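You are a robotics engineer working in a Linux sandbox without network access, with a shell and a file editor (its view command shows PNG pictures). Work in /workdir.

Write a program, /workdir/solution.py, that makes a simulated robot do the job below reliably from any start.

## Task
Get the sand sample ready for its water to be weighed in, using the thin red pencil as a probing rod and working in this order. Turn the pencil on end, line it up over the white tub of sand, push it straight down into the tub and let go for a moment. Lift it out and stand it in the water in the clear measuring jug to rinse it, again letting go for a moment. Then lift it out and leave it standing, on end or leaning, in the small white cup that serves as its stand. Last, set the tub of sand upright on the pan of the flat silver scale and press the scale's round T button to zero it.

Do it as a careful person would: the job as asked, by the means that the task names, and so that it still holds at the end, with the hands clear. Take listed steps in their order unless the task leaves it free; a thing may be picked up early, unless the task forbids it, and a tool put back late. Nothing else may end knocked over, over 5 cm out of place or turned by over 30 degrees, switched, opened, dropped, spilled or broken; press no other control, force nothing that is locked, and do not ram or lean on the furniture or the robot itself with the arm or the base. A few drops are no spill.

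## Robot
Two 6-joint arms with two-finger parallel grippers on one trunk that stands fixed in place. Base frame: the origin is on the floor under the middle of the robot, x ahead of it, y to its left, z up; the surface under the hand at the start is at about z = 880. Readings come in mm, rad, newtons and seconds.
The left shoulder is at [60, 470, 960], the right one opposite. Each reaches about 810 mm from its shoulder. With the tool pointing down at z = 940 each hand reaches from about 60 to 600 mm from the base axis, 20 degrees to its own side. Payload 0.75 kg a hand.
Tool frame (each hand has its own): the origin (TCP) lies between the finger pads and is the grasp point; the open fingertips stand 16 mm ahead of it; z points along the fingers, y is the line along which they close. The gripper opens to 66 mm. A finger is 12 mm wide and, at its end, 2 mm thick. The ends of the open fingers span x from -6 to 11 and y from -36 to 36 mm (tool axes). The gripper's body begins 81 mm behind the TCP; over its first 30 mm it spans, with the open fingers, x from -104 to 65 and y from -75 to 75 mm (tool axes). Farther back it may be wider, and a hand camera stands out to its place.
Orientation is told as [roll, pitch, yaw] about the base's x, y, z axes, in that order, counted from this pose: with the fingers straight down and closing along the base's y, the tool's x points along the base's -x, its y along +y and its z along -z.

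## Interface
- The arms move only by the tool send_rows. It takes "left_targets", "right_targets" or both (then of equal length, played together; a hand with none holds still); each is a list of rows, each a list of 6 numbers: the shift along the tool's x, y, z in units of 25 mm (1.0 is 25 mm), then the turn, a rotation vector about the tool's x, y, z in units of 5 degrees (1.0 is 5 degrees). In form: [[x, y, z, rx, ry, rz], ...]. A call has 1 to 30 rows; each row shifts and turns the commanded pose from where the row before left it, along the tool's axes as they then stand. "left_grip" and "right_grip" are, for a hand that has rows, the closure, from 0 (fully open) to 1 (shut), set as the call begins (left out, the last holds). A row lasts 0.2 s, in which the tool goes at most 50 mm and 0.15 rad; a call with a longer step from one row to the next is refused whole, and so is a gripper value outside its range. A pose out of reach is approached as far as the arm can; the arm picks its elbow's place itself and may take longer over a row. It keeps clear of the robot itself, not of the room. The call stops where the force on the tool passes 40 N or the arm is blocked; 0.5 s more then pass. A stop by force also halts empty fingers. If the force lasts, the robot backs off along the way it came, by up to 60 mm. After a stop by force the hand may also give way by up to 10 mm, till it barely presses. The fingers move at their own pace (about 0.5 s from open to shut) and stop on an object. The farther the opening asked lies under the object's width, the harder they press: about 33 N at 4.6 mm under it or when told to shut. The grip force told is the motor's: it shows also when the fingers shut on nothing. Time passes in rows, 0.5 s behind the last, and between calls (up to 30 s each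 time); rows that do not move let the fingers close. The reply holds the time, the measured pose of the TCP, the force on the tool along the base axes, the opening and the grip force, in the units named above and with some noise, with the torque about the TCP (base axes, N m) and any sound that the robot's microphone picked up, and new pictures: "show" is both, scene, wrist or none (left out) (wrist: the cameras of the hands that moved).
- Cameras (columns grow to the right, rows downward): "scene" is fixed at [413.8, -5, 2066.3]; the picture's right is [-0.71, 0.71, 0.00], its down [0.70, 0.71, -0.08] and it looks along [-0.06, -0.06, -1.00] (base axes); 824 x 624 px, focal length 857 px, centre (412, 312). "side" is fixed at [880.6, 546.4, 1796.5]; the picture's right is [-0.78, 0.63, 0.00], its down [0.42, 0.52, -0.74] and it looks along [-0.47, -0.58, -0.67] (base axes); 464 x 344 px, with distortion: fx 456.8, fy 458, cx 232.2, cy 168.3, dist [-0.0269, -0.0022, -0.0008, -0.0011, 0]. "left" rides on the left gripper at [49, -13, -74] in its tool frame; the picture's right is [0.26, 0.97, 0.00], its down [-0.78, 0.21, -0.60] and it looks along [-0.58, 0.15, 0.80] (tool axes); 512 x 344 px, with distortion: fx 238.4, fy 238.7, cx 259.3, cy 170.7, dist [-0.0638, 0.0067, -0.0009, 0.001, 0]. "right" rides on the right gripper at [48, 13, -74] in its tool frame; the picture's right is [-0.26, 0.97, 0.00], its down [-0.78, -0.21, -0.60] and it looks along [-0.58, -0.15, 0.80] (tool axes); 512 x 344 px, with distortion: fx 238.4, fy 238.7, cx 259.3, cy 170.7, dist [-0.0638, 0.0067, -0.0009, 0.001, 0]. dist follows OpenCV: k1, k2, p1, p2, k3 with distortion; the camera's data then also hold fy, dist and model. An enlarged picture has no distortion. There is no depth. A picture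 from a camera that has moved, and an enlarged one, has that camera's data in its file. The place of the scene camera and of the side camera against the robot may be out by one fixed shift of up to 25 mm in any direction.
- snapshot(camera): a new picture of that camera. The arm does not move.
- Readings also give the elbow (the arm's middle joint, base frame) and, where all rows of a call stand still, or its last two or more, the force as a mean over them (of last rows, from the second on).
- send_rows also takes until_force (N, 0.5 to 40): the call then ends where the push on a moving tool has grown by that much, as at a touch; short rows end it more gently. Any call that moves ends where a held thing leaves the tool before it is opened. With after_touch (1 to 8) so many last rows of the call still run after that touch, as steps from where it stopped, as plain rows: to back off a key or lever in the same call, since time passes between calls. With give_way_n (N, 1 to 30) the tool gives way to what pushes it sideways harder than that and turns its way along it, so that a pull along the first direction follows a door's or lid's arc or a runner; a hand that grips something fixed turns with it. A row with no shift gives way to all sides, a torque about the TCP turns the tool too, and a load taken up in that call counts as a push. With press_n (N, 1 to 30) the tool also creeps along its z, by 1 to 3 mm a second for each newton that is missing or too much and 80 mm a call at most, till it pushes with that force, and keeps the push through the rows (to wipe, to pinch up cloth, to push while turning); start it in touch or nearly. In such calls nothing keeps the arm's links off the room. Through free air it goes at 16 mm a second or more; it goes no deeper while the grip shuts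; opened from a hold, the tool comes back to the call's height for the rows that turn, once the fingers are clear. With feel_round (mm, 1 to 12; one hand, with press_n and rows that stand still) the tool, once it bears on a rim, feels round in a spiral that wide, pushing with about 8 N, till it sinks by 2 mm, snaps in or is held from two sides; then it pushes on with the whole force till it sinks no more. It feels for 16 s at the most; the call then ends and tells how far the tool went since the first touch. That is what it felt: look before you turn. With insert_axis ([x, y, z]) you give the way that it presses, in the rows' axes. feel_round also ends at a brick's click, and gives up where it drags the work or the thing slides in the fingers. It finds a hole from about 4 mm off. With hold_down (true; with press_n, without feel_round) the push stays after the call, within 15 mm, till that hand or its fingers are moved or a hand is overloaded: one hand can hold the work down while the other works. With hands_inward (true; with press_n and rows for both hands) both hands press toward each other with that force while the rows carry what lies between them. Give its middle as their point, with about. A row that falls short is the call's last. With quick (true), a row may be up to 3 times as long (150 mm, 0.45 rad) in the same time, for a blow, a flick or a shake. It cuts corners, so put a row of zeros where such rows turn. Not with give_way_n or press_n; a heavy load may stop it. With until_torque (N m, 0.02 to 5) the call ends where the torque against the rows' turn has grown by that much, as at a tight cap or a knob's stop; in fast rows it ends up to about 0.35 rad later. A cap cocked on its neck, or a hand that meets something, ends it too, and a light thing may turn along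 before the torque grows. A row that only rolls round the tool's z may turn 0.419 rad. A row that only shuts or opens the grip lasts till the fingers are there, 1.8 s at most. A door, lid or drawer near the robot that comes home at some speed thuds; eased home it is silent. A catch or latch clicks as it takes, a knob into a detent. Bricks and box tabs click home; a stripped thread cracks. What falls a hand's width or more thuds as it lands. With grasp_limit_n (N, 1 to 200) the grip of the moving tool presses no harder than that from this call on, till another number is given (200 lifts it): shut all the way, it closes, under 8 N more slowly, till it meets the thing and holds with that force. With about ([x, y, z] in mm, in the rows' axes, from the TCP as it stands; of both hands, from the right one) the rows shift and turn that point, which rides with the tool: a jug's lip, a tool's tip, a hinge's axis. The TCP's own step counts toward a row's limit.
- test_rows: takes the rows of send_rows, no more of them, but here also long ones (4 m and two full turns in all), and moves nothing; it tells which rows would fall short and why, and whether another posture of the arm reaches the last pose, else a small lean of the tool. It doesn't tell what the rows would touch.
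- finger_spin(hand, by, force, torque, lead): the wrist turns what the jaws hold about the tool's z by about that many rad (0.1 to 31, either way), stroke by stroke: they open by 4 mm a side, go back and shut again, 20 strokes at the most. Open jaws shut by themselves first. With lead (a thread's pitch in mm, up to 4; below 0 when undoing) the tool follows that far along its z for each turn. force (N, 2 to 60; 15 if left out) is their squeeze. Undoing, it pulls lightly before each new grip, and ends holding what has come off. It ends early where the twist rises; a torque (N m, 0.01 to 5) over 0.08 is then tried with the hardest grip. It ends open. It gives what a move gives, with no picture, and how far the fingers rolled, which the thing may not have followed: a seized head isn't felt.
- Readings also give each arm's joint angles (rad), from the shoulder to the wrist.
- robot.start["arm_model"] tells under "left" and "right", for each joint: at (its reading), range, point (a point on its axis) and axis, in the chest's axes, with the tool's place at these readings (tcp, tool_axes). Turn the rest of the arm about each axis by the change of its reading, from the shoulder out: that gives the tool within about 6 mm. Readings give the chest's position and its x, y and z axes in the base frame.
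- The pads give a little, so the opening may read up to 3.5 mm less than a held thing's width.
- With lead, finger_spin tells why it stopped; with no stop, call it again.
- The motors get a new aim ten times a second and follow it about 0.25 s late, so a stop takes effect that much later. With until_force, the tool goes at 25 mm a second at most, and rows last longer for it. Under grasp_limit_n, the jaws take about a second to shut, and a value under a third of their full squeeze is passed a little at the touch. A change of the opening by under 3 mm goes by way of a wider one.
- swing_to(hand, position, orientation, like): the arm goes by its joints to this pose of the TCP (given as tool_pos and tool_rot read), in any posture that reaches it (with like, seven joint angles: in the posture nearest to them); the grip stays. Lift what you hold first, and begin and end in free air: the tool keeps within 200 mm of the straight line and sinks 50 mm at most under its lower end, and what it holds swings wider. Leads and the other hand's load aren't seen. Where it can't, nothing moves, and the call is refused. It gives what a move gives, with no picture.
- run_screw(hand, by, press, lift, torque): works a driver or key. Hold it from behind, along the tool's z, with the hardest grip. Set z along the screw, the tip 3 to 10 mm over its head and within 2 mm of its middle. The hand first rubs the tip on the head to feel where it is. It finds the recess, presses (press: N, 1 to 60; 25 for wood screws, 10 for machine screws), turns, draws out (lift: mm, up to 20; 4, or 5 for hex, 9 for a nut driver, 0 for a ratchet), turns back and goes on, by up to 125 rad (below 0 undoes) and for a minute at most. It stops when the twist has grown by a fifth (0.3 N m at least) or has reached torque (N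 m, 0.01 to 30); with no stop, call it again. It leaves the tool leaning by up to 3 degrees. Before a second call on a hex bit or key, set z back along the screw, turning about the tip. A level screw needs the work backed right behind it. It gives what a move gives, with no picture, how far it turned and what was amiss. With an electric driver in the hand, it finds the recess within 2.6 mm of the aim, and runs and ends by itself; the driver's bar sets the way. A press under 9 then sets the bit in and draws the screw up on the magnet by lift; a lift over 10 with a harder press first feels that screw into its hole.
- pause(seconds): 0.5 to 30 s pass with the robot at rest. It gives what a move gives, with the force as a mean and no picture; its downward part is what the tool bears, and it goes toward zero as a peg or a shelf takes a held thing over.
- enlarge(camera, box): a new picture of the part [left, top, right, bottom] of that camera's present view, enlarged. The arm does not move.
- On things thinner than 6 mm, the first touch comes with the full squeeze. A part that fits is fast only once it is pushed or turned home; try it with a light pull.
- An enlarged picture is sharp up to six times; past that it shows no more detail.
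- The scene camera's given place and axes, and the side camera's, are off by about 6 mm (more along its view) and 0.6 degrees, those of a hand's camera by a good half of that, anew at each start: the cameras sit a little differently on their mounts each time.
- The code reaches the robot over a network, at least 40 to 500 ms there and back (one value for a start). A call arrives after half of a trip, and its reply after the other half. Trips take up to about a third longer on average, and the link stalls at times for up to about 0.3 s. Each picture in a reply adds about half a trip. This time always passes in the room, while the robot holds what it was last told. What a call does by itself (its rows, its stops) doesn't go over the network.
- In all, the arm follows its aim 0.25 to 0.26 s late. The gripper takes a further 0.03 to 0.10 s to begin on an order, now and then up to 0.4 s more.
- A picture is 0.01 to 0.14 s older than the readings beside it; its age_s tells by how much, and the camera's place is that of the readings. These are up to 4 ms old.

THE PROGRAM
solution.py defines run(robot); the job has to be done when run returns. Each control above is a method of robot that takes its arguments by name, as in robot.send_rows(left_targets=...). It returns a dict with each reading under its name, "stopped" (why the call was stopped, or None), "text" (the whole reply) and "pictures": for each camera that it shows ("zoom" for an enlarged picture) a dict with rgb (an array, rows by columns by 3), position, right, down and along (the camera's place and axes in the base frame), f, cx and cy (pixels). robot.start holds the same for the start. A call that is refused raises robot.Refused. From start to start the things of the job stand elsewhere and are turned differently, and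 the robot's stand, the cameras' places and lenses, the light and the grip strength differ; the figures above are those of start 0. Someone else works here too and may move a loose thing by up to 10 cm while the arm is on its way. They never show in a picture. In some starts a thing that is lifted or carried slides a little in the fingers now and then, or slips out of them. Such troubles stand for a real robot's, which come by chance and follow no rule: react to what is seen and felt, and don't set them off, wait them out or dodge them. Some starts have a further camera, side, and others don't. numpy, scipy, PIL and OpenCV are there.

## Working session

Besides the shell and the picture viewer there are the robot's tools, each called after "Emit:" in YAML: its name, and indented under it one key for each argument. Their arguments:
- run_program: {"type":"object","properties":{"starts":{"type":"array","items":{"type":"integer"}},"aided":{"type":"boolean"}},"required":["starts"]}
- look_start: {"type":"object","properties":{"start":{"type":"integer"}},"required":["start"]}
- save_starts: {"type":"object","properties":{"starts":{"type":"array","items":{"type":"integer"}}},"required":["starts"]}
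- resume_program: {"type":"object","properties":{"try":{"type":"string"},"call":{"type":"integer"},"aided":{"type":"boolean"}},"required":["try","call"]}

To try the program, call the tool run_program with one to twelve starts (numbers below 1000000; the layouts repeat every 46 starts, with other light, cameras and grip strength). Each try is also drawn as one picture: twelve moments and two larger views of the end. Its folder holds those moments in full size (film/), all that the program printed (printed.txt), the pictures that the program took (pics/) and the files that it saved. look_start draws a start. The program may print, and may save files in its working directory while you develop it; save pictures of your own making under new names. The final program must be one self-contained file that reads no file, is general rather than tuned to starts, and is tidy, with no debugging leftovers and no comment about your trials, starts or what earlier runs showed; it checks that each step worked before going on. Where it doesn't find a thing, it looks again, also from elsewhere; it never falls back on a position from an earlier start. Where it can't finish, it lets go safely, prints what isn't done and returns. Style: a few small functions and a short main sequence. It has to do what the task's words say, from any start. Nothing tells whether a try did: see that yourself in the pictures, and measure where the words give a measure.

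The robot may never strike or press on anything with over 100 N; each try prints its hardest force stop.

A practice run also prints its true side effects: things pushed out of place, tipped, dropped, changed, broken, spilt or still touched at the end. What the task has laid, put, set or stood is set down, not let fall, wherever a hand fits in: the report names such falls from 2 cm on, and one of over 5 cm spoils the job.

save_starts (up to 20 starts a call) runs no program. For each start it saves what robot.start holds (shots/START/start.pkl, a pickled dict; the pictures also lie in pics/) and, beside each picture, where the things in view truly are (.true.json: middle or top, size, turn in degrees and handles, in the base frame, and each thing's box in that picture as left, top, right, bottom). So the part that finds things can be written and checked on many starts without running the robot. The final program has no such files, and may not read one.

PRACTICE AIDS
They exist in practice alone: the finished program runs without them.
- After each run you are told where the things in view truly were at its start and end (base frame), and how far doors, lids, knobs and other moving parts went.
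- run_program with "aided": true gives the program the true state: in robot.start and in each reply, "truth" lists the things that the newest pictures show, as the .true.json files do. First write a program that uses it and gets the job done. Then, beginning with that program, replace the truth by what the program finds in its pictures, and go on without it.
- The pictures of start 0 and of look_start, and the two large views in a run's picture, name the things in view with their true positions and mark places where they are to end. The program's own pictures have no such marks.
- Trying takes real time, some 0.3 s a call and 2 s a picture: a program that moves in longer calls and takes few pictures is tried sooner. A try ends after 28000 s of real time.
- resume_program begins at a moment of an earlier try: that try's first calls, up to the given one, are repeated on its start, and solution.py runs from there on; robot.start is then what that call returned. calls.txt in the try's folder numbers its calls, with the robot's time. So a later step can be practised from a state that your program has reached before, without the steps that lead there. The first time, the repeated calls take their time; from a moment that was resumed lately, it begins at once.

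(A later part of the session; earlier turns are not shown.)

View /workdir/dev/m1.png

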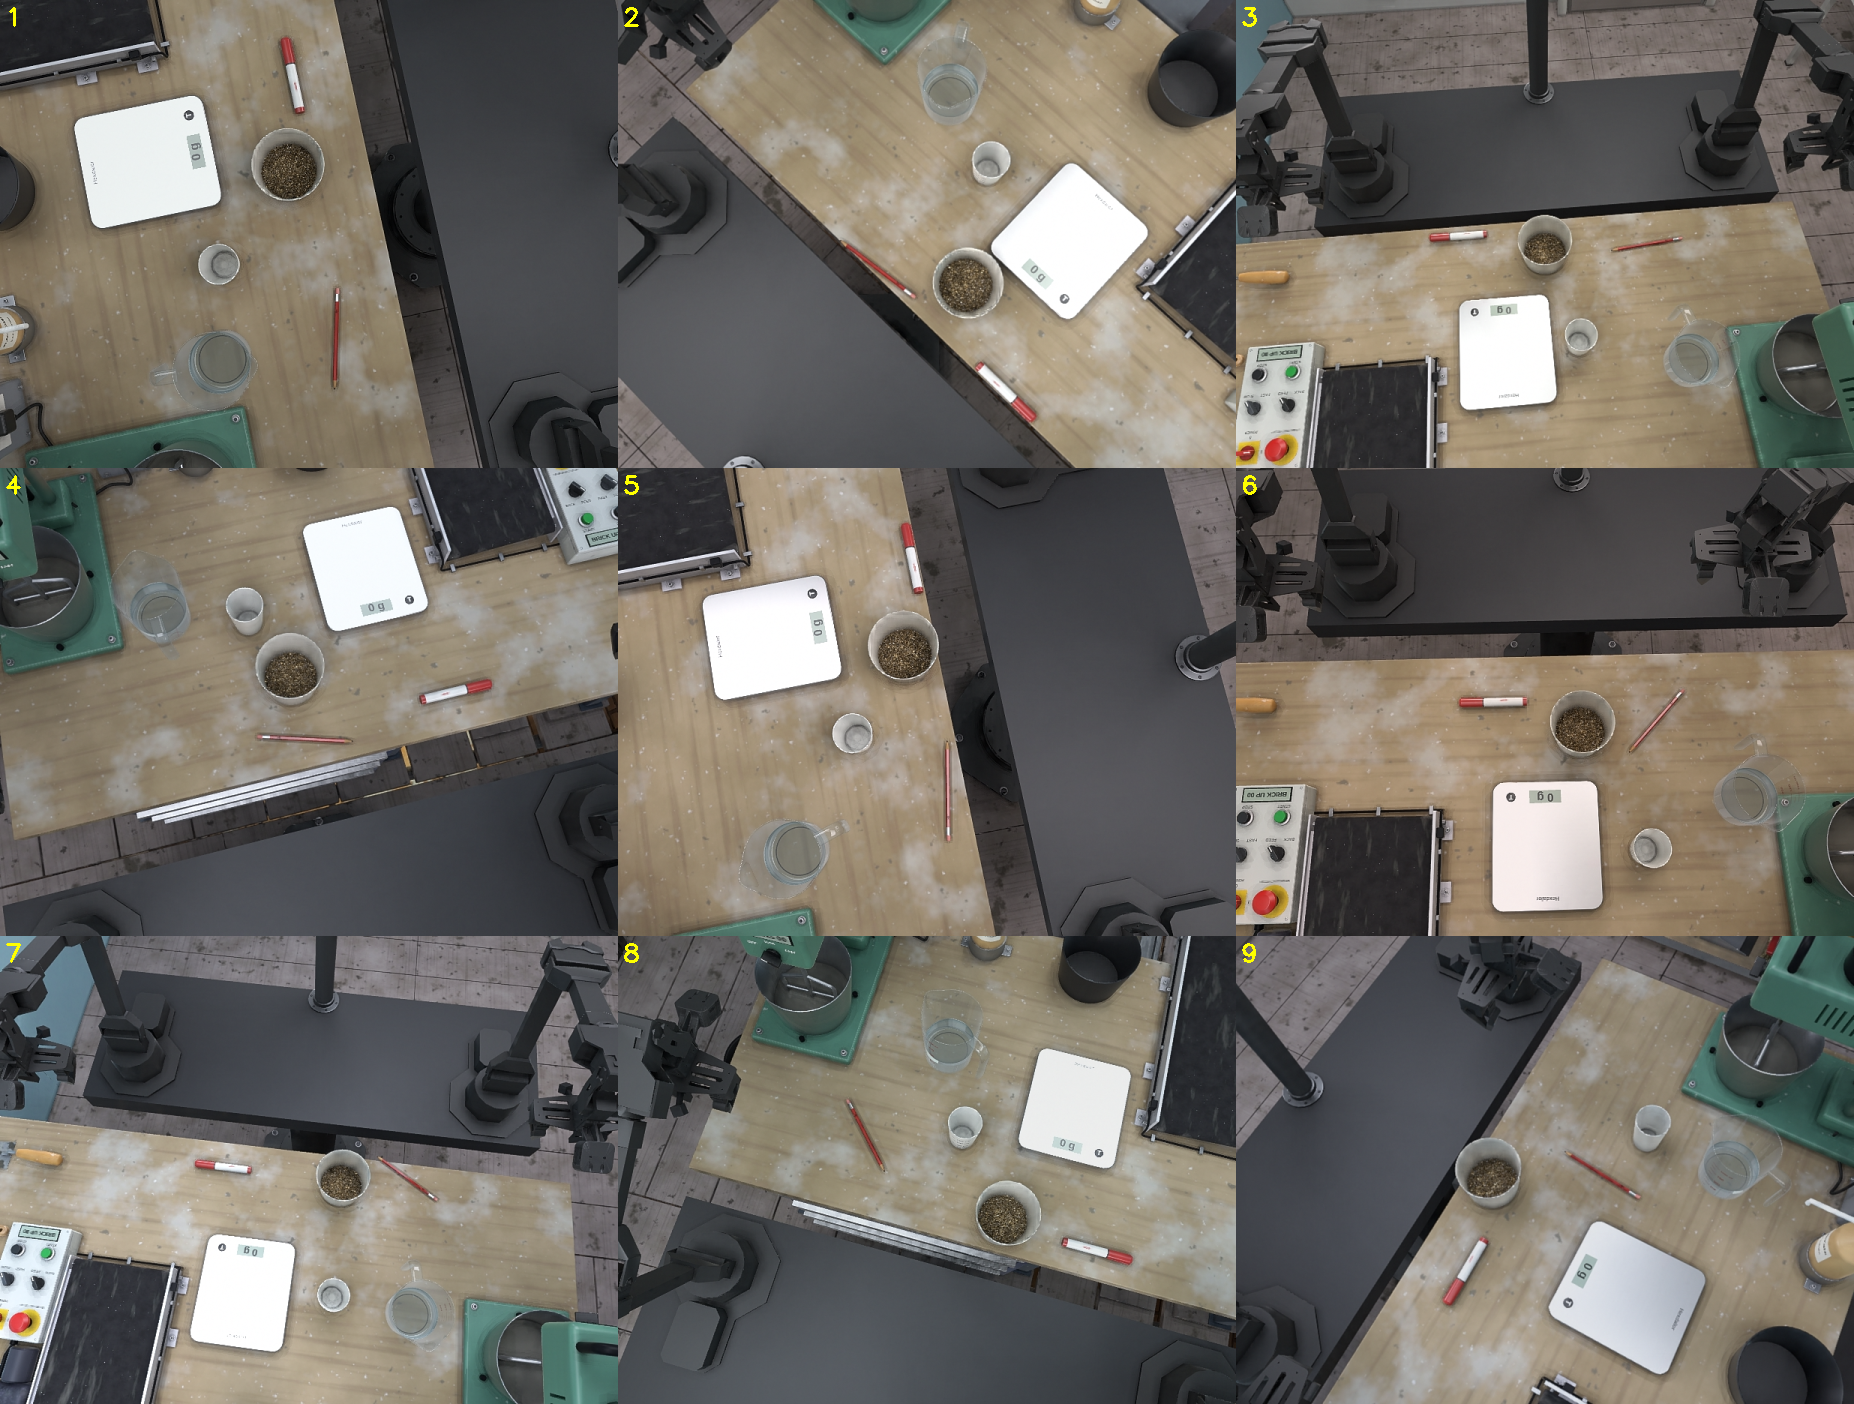

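```bash
cd /workdir; cat > solution.py <<'E'
import numpy as np, cv2
def proj(p,X):
    d=np.array(X)-p['position']
    return np.array([p['cx']+p['f']*(d@p['right'])/(d@p['along']),p['cy']+p['f']*(d@p['down'])/(d@p['along'])])
def run(robot):
    print([a for a in dir(robot) if not a.startswith('_')])
    T=robot.start['truth']
    print(type(T), T if not isinstance(T,list) else T[0])
    t={x['name']:x for x in (T if isinstance(T,list) else T['things'])}
    for cam in ('scene','side'):
      for n in ('sand tub','measuring jug','dosing cup','pencil'):
        u=proj(robot.start['pictures'][cam],t[n]['centre'])
        w=75 if cam=='scene' else 45
        r=robot.enlarge(camera=cam,box=[int(u[0]-w),int(u[1]-w),int(u[0]+w),int(u[1]+w)])
        z=r['pictures']['zoom']
        print(n,{k:(v if k!='rgb' else v.shape) for k,v in z.items()})
    print(r['text'])
    for i in range(3):
        r=robot.send_rows(left_targets=[[-0.4,0,0,0,0,0]]*5)
        print(r['text'])
    for i in range(3):
        r=robot.send_rows(left_targets=[[0,0,0,0,0,0]]*2)
        print(r['left_tool_pos'],r['left_tool_rot'],r['clock'])
    for i in range(5):
        r=robot.send_rows(left_targets=[[0,0,0.04,0,0,0]]*2)
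        print(r['left_tool_pos'],r['left_tool_rot'],r['clock'])
    r=robot.test_rows(left_targets=[[-30,0,0,0,0,0]]*1)
    print(r)
E
```

```text
(no output)
```

Emit:
run_program:
  starts: [1]
  aided: true

```text
start 1: the program ran to its end; ended at 20 s after 20 calls; force stops 0; side effects: none; picture: runs/004_start1/film.png
truly, at the start (base frame, mm): pencil middle [401.0, 220.0, 884.0], turned 76.0 degrees; sand tub middle [422.0, -81.0, 923.0], turned -57.0 degrees; measuring jug middle [615.0, 214.0, 952.0], turned -4.0 degrees; dosing cup middle [565.0, 56.0, 923.0], turned 68.0 degrees; kitchen scale pan top [678.0, -147.0, 898.0], turned -90.0 degrees; kitchen scale tare button middle [573.0, -212.0, 899.0], slid to -0.0 (shut 0.0, open 2.0); mixer switch middle [616.0, 410.0, 1157.0], turned to -60.0 degrees (shut -60.0, open 60.0); marker pen middle [380.0, -247.0, 889.0], turned -90.0 degrees; gauging trowel middle [380.0, -805.0, 908.0], turned -90.0 degrees; belt start button middle [604.0, -606.0, 943.0], slid to -0.0 (shut 0.0, open 4.0); belt stop button middle [604.0, -672.0, 943.0], slid to -0.0 (shut 0.0, open 4.0); mixer paddle middle [690.0, 410.0, 977.0], turned to -0.0 degrees (shut 0.0, open 360.0); mixing bowl middle [690.0, 410.0, 965.0], turned -90.0 degrees; belt direction switch middle [667.0, -606.0, 944.0], turned to -35.0 degrees (shut -35.0, open 35.0)
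truly, at the end (base frame, mm): pencil middle [401.0, 220.0, 884.0], turned 76.0 degrees; sand tub middle [422.0, -81.0, 923.0], turned -57.0 degrees; measuring jug middle [615.0, 214.0, 952.0], turned -4.0 degrees; dosing cup middle [565.0, 56.0, 923.0], turned 68.0 degrees; kitchen scale pan top [678.0, -147.0, 898.0], turned -90.0 degrees; kitchen scale tare button middle [573.0, -212.0, 899.0], slid to -0.0 (shut 0.0, open 2.0); mixer switch middle [616.0, 410.0, 1157.0], turned to -60.0 degrees (shut -60.0, open 60.0); mixer paddle middle [690.0, 410.0, 977.0], turned to -0.0 degrees (shut 0.0, open 360.0); mixing bowl middle [690.0, 410.0, 965.0], turned -90.0 degrees; mixer head middle [775.0, 410.0, 1180.0], slid to 0.0 (shut 0.0, open 170.0); marker pen middle [380.0, -247.0, 889.0], turned -90.0 degrees; gauging trowel middle [380.0, -805.0, 908.0], turned -90.0 degrees; belt start button middle [604.0, -606.0, 943.0], slid to -0.0 (shut 0.0, open 4.0); belt stop button middle [604.0, -672.0, 943.0], slid to -0.0 (shut 0.0, open 4.0); belt direction switch middle [667.0, -606.0, 944.0], turned to -35.0 degrees (shut -35.0, open 35.0)
truly, parts that move: kitchen scale tare button slides from 0 (shut) to 2 (open) mm: -0 at the start, -0 to -0 on the way, -0 at the end; mixer switch turns from -60 (shut) to 60 (open) degrees: -60 at the start, -60 to -60 on the way, -60 at the end; belt start button slides from 0 (shut) to 4 (open) mm: -0 at the start, -0 to -0 on the way, -0 at the end; belt stop button slides from 0 (shut) to 4 (open) mm: -0 at the start, -0 to -0 on the way, -0 at the end; mixer paddle turns from 0 (shut) to 360 (open) degrees: -0 at the start, -0 to -0 on the way, -0 at the end; belt direction switch turns from -35 (shut) to 35 (open)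 degrees: -35 at the start, -35 to -35 on the way, -35 at the end; mixer head slides from 0 (shut) to 170 (open) mm: 0 at the start, 0 to 0 on the way, 0 at the end
220.0, 884.0], 'size': [172.0, 8.0, 8.0], 'yaw': 76.0, 'tilt': 0, 'foot_top_z': [880.0, 888.0]}, {'name': 'sand tub', 'centre': [422.0, -81.0, 923.0], 'size': [120.0, 117.0, 85.0], 'yaw': -57.0, 'tilt': 0, 'foot_top_z': [880.0, 965.0]}, {'name': 'measuring jug', 'centre': [615.0, 214.0, 952.0], 'size': [173.0, 120.0, 145.0], 'yaw': -4.0, 'tilt': 0, 'foot_top_z': [880.0, 1025.0], 'handles': [[695.0, 209.0, 960.0]]}, {'name': 'dosing cup', 'centre': [565.0, 56.0, 923.0], 'size': [66.0, 64.0, 85.0], 'yaw': 68.0, 'tilt': 0, 'foot_top_z': [880.0, 965.0]}, {'name': 'kitchen scale pan', 'top': [678.0, -147.0, 898.0], 'size': [176.0, 150.0], 'yaw': -90.0}, {'name': 'kitchen scale tare button', 'centre': [573.0, -212.0, 899.0], 'handles': [[573.0, -212.0, 901.0]], 'moves': 'slides', 'axis': [0.0, 0.0, -1.0], 'now': -0.0, 'shut_open': [0.0, 2.0]}, {'name': 'mixer switch', 'centre': [616.0, 410.0, 1157.0], 'handles': [[611.0, 410.0, 1157.0]], 'moves': 'turns', 'axis': [1.0, 0.0, 0.0], 'pivot': [625.0, 410.0, 1157.0], 'now': -60.0, 'shut_open': [-60.0, 60.0]}, {'name': 'mixer paddle', 'centre': [690.0, 410.0, 977.0], 'moves': 'turns', 'axis': [0.0, 0.0, 1.0], 'pivot': [690.0, 410.0, 1080.0], 'now': -0.0, 'shut_open': [0.0, 360.0]}, {'name': 'mixing bowl', 'centre': [690.0, 410.0, 965.0], 'size': [188.0, 183.0, 125.0], 'yaw': -90.0, 'tilt': 0, 'foot_top_z': [902.0, 1027.0]}, {'name': 'mixer head', 'centre': [775.0, 410.0, 1180.0], 'handles': [[660.0, 410.0, 1275.0]], 'moves': 'slides', 'axis': [0.0, 0.0, 1.0], 'now': 0.0, 'shut_open': [0.0, 170.0]}, {'name': 'marker pen', 'centre': [380.0, -247.0, 889.0], 'size': [135.0,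 20.0, 18.0], 'yaw': -90.0, 'tilt': 0, 'foot_top_z': [880.0, 898.0]}, {'name': 'gauging trowel', 'centre': [380.0, -805.0, 908.0], 'size': [280.0, 72.0, 53.0], 'yaw': -90.0, 'tilt': 11, 'foot_top_z': [854.0, 962.0], 'handles': [[380.0, -714.0, 901.0]]}, {'name': 'belt start button', 'centre': [604.0, -606.0, 943.0], 'handles': [[604.0, -606.0, 948.0]], 'moves': 'slides', 'axis': [0.0, 0.0, -1.0], 'now': -0.0, 'shut_open': [0.0, 4.0]}, {'name': 'belt stop button', 'centre': [604.0, -672.0, 943.0], 'handles': [[604.0, -672.0, 948.0]], 'moves': 'slides', 'axis': [0.0, 0.0, -1.0], 'now': -0.0, 'shut_open': [0.0, 4.0]}, {'name': 'belt direction switch', 'centre': [667.0, -606.0, 944.0], 'handles': [[667.0, -606.0, 949.0]], 'moves': 'turns', 'axis': [0.0, 0.0, -1.0], 'pivot': [667.0, -606.0, 935.0], 'now': -35.0, 'shut_open': [-35.0, 35.0]}], 'pictures': {}}
```

```bash
cd /workdir; ls runs/004_start1 runs/004_start1/*/; cut -c1-400 runs/004_start1/printed.txt; cat runs/004_start1/calls.txt | cut -c1-200 | head -12
python3 - <<'E'
import cv2,glob,numpy as np
fs=sorted(glob.glob('runs/004_start1/pics/*zoom*.png'))
ims=[cv2.resize(cv2.imread(f),(480,480)) for f in fs]
cv2.imwrite('dev/a.png',np.vstack([np.hstack(ims[:4]),np.hstack(ims[4:8])]))
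E
```

```text
runs/004_start1:
calls.txt
film
film.png
pics
printed.txt
solution.py

runs/004_start1/film/:
00_0s.png
01_0s.png
02_5s.png
03_5s.png
04_5s.png
05_12s.png
06_12s.png
07_18s.png
08_18s.png
09_18s.png
10_20s.png
11_20s.png

runs/004_start1/pics/:
000_left.json
000_left.png
000_right.json
000_right.png
000_scene.json
000_scene.png
000_side.json
000_side.png
001_zoom.json
001_zoom.png
002_zoom.json
002_zoom.png
003_zoom.json
003_zoom.png
004_zoom.json
004_zoom.png
005_zoom.json
005_zoom.png
006_zoom.json
006_zoom.png
007_zoom.json
007_zoom.png
008_zoom.json
008_zoom.png
['Refused', 'start']
<class 'list'> {'name': 'pencil', 'centre': [401.0, 220.0, 884.0], 'size': [172.0, 8.0, 8.0], 'yaw': 76.0, 'tilt': 0, 'foot_top_z': [880.0, 888.0]}
sand tub {'position': array([ 425.4,   74.4, 2005.1]), 'right': array([-0.9806,  0.1961,  0.    ]), 'down': array([ 0.1957,  0.9789, -0.0587]), 'along': array([-0.0115, -0.0576, -0.9983]), 'f': 3566.0, 'cx': 503.5, 'cy': 607.4, 'age_s': 0.043, 'rgb': (624, 824, 3)}
measuring jug {'position': array([ 425.4,   74.4, 2005.1]), 'right': array([-0.9806,  0.1961,  0.    ]), 'down': array([ 0.1957,  0.9789, -0.0587]), 'along': array([-0.0115, -0.0576, -0.9983]), 'f': 3566.0, 'cx': 957.0, 'cy': -490.9, 'age_s': 0.019, 'rgb': (624, 824, 3)}
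dosing cup {'position': array([ 425.4,   74.4, 2005.1]), 'right': array([-0.9806,  0.1961,  0.    ]), 'down': array([ 0.1957,  0.9789, -0.0587]), 'along': array([-0.0115, -0.0576, -0.9983]), 'f': 3566.0, 'cx': 877.9, 'cy': 74.9, 'age_s': 0.021, 'rgb': (624, 824, 3)}
pencil {'position': array([ 425.4,   74.4, 2005.1]), 'right': array([-0.9806,  0.1961,  0.    ]), 'down': array([ 0.1957,  0.9789, -0.0587]), 'along': array([-0.0115, -0.0576, -0.9983]), 'f': 3566.0, 'cx': 245.6, 'cy': -341.1, 'age_s': 0.043, 'rgb': (624, 824, 3)}
sand tub {'position': array([ 660.1, -772.1, 1541.6]), 'right': array([0.9287, 0.3707, 0.    ]), 'down': array([ 0.2139, -0.5359, -0.8167]), 'along': array([-0.3028,  0.7585, -0.577 ]), 'f': 1559.0, 'cx': 174.5, 'cy': 39.8, 'age_s': 0.036, 'rgb': (348, 464, 3)}
measuring jug {'position': array([ 660.1, -772.1, 1541.6]), 'right': array([0.9287, 0.3707, 0.    ]), 'down': array([ 0.2139, -0.5359, -0.8167]), 'along': array([-0.3028,  0.7585, -0.577 ]), 'f': 1554.6, 'cx': -224.4, 'cy': 255.9, 'age_s': 0.039, 'rgb': (348, 464, 3)}
dosing cup {'position': array([ 660.1, -772.1, 1541.6]), 'right': array([0.9287, 0.3707, 0.    ]), 'down': array([ 0.2139, -0.5359, -0.8167]), 'along': array([-0.3028,  0.7585, -0.577 ]), 'f': 1557.5, 'cx': -104.7, 'cy': 112.9, 'age_s': 0.031, 'rgb': (348, 464, 3)}
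pencil {'position': array([ 660.1, -772.1, 1541.6]), 'right': array([0.9287, 0.3707, 0.    ]), 'down': array([ 0.2139, -0.5359, -0.8167]), 'along': array([-0.3028,  0.7585, -0.577 ]), 'f': 1560.4, 'cx': 69.7, 'cy': 240.8, 'age_s': 0.023, 'rgb': (348, 464, 3)}
3.87 times; it has an f, cx and cy of its own
clock: 5.5
left_tool_pos: [346.5, 470.1, 1156.3]
left_tool_rot: [-0.002, 0.018, 0.004]
left_wrist_force: [-11.8, -0.5, -11.1]
left_wrist_torque: [0.09, 0.34, 0.01]
left_gripper_width: 66.3
left_grip_force: 0.1
left_joint angles: [-0.002, -0.183, 0.0, 1.449, 0.002, 1.894, 0.002]
left_elbow: [66.8, 470.6, 1265.6]
right_tool_pos: [300.3, -469.7, 1158.8]
right_tool_rot: [0.0, 0.005, 0.004]
right_wrist_force: [-0.5, 0.0, -1.4]
right_wrist_torque: [0.04, -0.2, 0.05]
right_gripper_width: 65.9
right_grip_force: 0.0
right_joint angles: [0.0, -0.337, 0.0, 1.583, 0.0, 1.902, -0.003]
right_elbow: [14.6, -471.4, 1263.1]
left joints allow a turn about the tool's z of: [2.967, -2.967]
chest position: [0.1, -0.3, 960.0]
chest axes: [[1.0, 0.0, 0.0], [0.0, 1.0, 0.0], [0.0, 0.0, 1.0]]
clock: 7.3
left_tool_pos: [397.6, 470.0, 1156.7]
left_tool_rot: [-0.002, 0.011, 0.004]
left_wrist_force: [-15.3, -1.2, -15.0]
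left_wrist_torque: [0.06, -0.34, 0.05]
left_gripper_width: 66.3
left_grip_force: 0.1
left_joint angles: [-0.002, -0.012, 0.0, 1.258, 0.002, 1.908, 0.002]
left_elbow: [114.2, 467.6, 1262.4]
right_tool_pos: [300.2, -469.7, 1158.8]
right_tool_rot: [0.0, 0.005, 0.004]
right_wrist_force: [-0.4, 0.1, -0.5]
right_wrist_torque: [0.04, -0.17, 0.08]
right_gripper_width: 65.9
right_grip_force: 0.1
right_joint angles: [0.0, -0.337, 0.0, 1.583, 0.0, 1.902, -0.003]
right_elbow: [14.6, -471.4, 1263.1]
left joints allow a turn about the tool's z of: [2.967, -2.967]
chest position: [0.1, -0.3, 960.0]
chest axes: [[1.0, 0.0, 0.0], [0.0, 1.0, 0.0], [0.0, 0.0, 1.0]]
clock: 9.1
left_tool_pos: [448.1, 470.1, 1156.1]
left_tool_rot: [-0.002, 0.012, 0.004]
left_wrist_force: [-19.5, 0.1, -15.7]
left_wrist_torque: [0.07, -0.28, 0.05]
left_gripper_width: 66.3
left_grip_force: 0.0
left_joint angles: [-0.002, 0.18, 0.0, 1.011, 0.002, 1.965, 0.002]
left_elbow: [171.4, 470.2, 1243.4]
right_tool_pos: [300.2, -469.6, 1158.8]
right_tool_rot: [0.0, 0.005, 0.004]
right_wrist_force: [-0.3, -0.5, -0.4]
right_wrist_torque: [0.07, -0.14, 0.05]
right_gripper_width: 65.9
right_grip_force: 0.1
right_joint angles: [0.0, -0.337, 0.0, 1.583, 0.0, 1.902, -0.003]
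right_elbow: [14.6, -471.4, 1263.1]
left joints allow a turn about the tool's z of: [2.967, -2.967]
chest position: [0.1, -0.3, 960.0]
chest axes: [[1.0, 0.0, 0.0], [0.0, 1.0, 0.0], [0.0, 0.0, 1.0]]
[448.8, 469.9, 1156.3] [-0.002, 0.012, 0.004] 10.4
[448.9, 469.9, 1156.5] [-0.002, 0.012, 0.004] 11.7
[449.0, 469.9, 1156.6] [-0.002, 0.011, 0.004] 12.9
[449.1, 469.9, 1156.5] [-0.002, 0.011, 0.004] 14.2
[450.4, 470.1, 1155.0] [-0.002, 0.009, 0.004] 15.4
[451.1, 470.3, 1151.6] [-0.002, 0.011, 0.004] 16.6
[451.4, 470.1, 1148.0] [-0.002, 0.016, 0.004] 17.8
[452.2, 469.9, 1146.2] [-0.002, 0.016, 0.004] 19.1
{'stopped': None, 'text': 'left hand would fall short: row 1 (row 1: joint 5 at its end (1 is at the shoulder); short by 677.0 mm and 0.0 rad; no clear posture reaches the last pose from here)', 'left hand would fall short': 'row 1 (row 1: joint 5 at its end (1 is at the shoulder); short by 677.0 mm and 0.0 rad; no clear posture reaches the last pose from here)', 'truth': [{'name': 'pencil', 'cent
1 0.2 s enlarge
2 0.7 s enlarge
3 1.2 s enlarge
4 1.7 s enlarge
5 2.1 s enlarge
6 2.6 s enlarge
7 3.1 s enlarge
8 3.5 s enlarge
9 5.5 s send_rows
10 7.3 s send_rows
11 9.1 s send_rows
12 10.4 s send_rows
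```

View /workdir/dev/a.png

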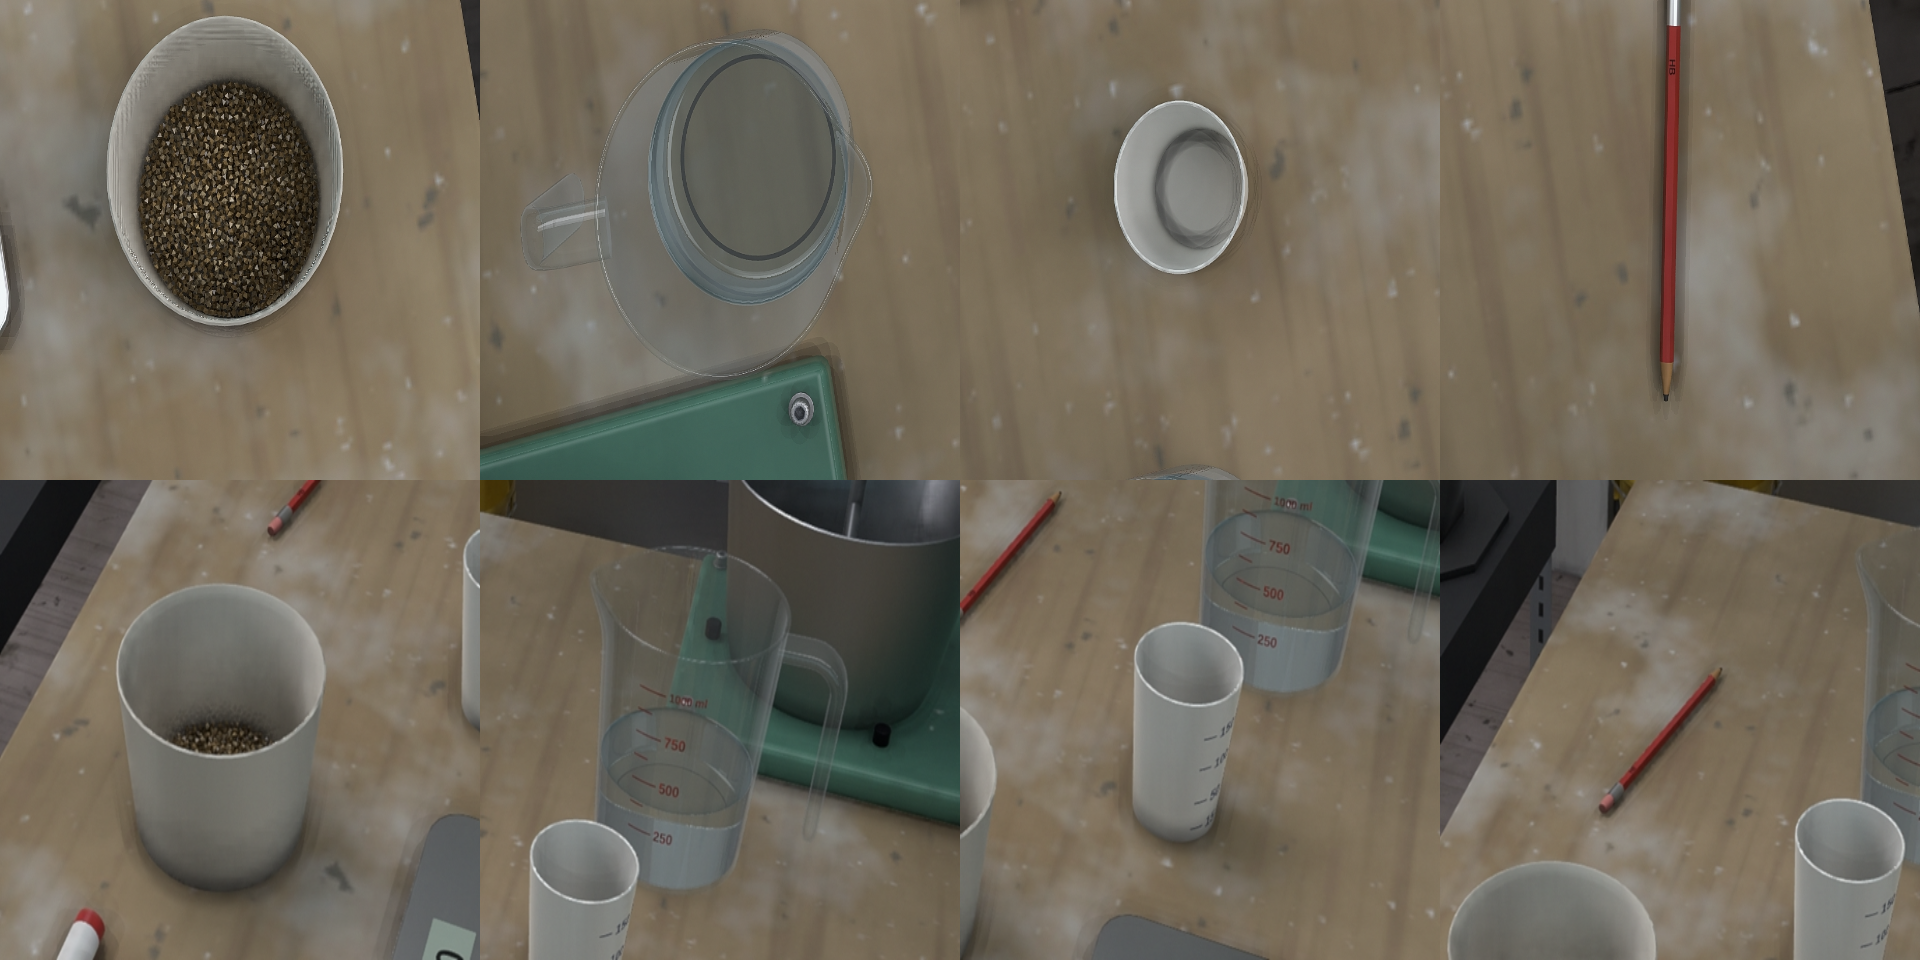

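```bash
cd /workdir; cat > dev/base.py <<'E'
import numpy as np, cv2, pickle
from scipy.spatial.transform import Rotation as Rot
UP=np.array([0.,0,1]); DOWN_AXES=np.diag([-1.,1,-1])
def unit(v): v=np.asarray(v,float); return v/np.linalg.norm(v)
def pose(R,p):
    T=np.eye(4); T[:3,:3]=R; T[:3,3]=p; return T
def turn(v): return Rot.from_rotvec(v).as_matrix()
def rotvec(R): return Rot.from_matrix(R).as_rotvec()
def shifted(T,d): return pose(T[:3,:3],T[:3,3]+d)
def axes(z,x):
    z=unit(z); x=unit(x-z*(np.asarray(x)@z)); return np.column_stack([x,np.cross(z,x),z])
def level(a): return np.array([np.cos(a),np.sin(a),0])
def between(A,B,mm=25,rad=0.12):
    d=B[:3,3]-A[:3,3]; w=rotvec(A[:3,:3].T@B[:3,:3])
    n=int(max(np.linalg.norm(d)/mm,np.linalg.norm(w)/rad))+1
    return [pose(A[:3,:3]@turn(w*t),A[:3,3]+d*t) for t in np.arange(1,n+1)/n]
L1,L2,L3=305.9,300.,199.8
X,Y,Z=np.eye(3)
def fk(S,q):
    # q: waist, upper-arm pitch (down +), forearm pitch (down +), roll, bend, spin
    W=turn(Z*q[0]); E=S+W@turn(Y*q[1])@X*L1; F=W@turn(Y*q[2]); C=E+F@X*L2
    H=F@turn(X*q[3])@turn(Y*q[4])@turn(X*q[5])
    R=np.column_stack([-H[:,2],H[:,1],H[:,0]])
    return pose(R,C+R[:,2]*L3),E,C
def ik(S,T,flip=False):
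    R=T[:3,:3]; v=T[:3,3]-R[:,2]*L3-S; D=np.linalg.norm(v)
    if D>L1+L2-3: return None
    a=np.arctan2(v[1],v[0]); e=np.arctan2(v[2],np.hypot(v[0],v[1]))
    p1=-e-np.arccos((L1**2+D**2-L2**2)/(2*L1*D)); p2=-e+np.arccos((L2**2+D**2-L1**2)/(2*L2*D))
    M=(turn(Z*a)@turn(Y*p2)).T@np.column_stack([R[:,2],R[:,1],-R[:,0]])
    s=-1 if flip else 1
    return np.array([a,p1,p2,np.arctan2(s*M[1,0],-s*M[2,0]),s*np.arccos(np.clip(M[0,0],-1,1)),np.arctan2(s*M[0,1],s*M[0,2])])
class Arm:
    def __init__(s,robot,side):
        s.robot,s.side=robot,side; s.r=robot.start
        s.S=np.array(robot.start['arm_model'][side]['point'][1])+robot.start['chest position']
        s.cmd=s.read
    @property
    def read(s):
        return pose(Rot.from_euler('xyz',s.r[s.side+'_tool_rot']).as_matrix()@DOWN_AXES,s.r[s.side+'_tool_pos'])
    @property
    def width(s): return s.r[s.side+'_gripper_width']
    def send(s,path,grip=None,**kw):
        rows=[]; c=s.cmd
        for T in path:
            D=np.linalg.inv(c)@T; c=T
            rows.append([*(D[:3,3]/25),*(rotvec(D[:3,:3])/np.radians(5))])
        if grip is not None: kw[s.side+'_grip']=grip
        for i in range(0,len(rows),30):
            s.r=s.robot.send_rows(**{s.side+'_targets':[[float(x) for x in r] for r in rows[i:i+30]]},**kw)
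            if s.r['stopped']:
                print('STOP',s.r['stopped']); s.cmd=s.read; return False
        s.cmd=c; return True
    def line(s,T,mm=25,**kw): return s.send(between(s.cmd,T,mm),**kw)
    def swing(s,T):
        q0,q1=ik(s.S,s.cmd),ik(s.S,T); n=int(np.abs(q1-q0).sum()/0.03)+2
        P=[fk(s.S,q0+(q1-q0)*t)[0] for t in np.linspace(0,1,n)]; path=[]; c=s.cmd
        for A,B in zip(P,P[1:]):
            if len(between(c,B,35,0.14))>1: path.append(A); c=A
        return s.send(path+[T])
    def err(s):
        T=s.read; return (T[:3,3]-s.cmd[:3,3]).round(1),np.degrees(rotvec(T[:3,:3]@s.cmd[:3,:3].T)).round(1)
    def grip(s,mm,n=4,**kw): return s.send([s.cmd]*n,grip=float(np.clip(1-mm/66,0,1)),**kw)
def proj(p,P):
    d=np.array(P)-p['position']
    return np.array([p['cx']+p['f']*(d@p['right'])/(d@p['along']),p['cy']+p['f']*(d@p['down'])/(d@p['along'])])
def tru(r): return {x['name']:x for x in r['truth']}
E
cat > dev/exp1.py <<'E'
def run(robot):
    A=Arm(robot,'left'); log=[]
    print(ik(A.S,A.read),A.r['left_joint angles'])
    log.append(robot.start)
    log.append(robot.enlarge(camera='scene',box=[0,0,412,312]));log.append(robot.enlarge(camera='scene',box=[412,0,824,312]))
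    log.append(robot.enlarge(camera='scene',box=[0,312,412,624]));log.append(robot.enlarge(camera='scene',box=[412,312,824,624]))
    def at(p,az,down,up=True,off=0):
        a=np.arctan2(p[1]-A.S[1],p[0]-A.S[0])+np.radians(az); b=np.radians(down)
        z=level(a)*np.cos(b)-UP*np.sin(b); x=level(a)*np.sin(b)+UP*np.cos(b)
        return pose(axes(z,x if up else -x),p)
    for T in [at([350,250,1080],0,90,False),at([350,200,1000],60,90,False),at([380,200,1060],-60,90,False),at([380,180,1060],30,90),at([400,150,960],30,90),
              at([400,150,1100],20,60),at([420,-20,1120],20,40),at([420,-20,1120],20,10),at([520,180,1120],20,40),at([560,60,1120],20,30),at([400,150,1100],20,60),at([350,250,1080],0,90,False)]:
        print(np.degrees(ik(A.S,T)).round())
        A.swing(T); A.send([A.cmd]*2,show='wrist'); print('  ',*A.err(),np.degrees(A.r['left_joint angles']).round(),A.r['left_wrist_force'])
        log.append(A.r)
    pickle.dump([dict(l) for l in log],open('log.pkl','wb'))
E
cat dev/base.py dev/exp1.py > solution.py
```

```text
(no output)
```

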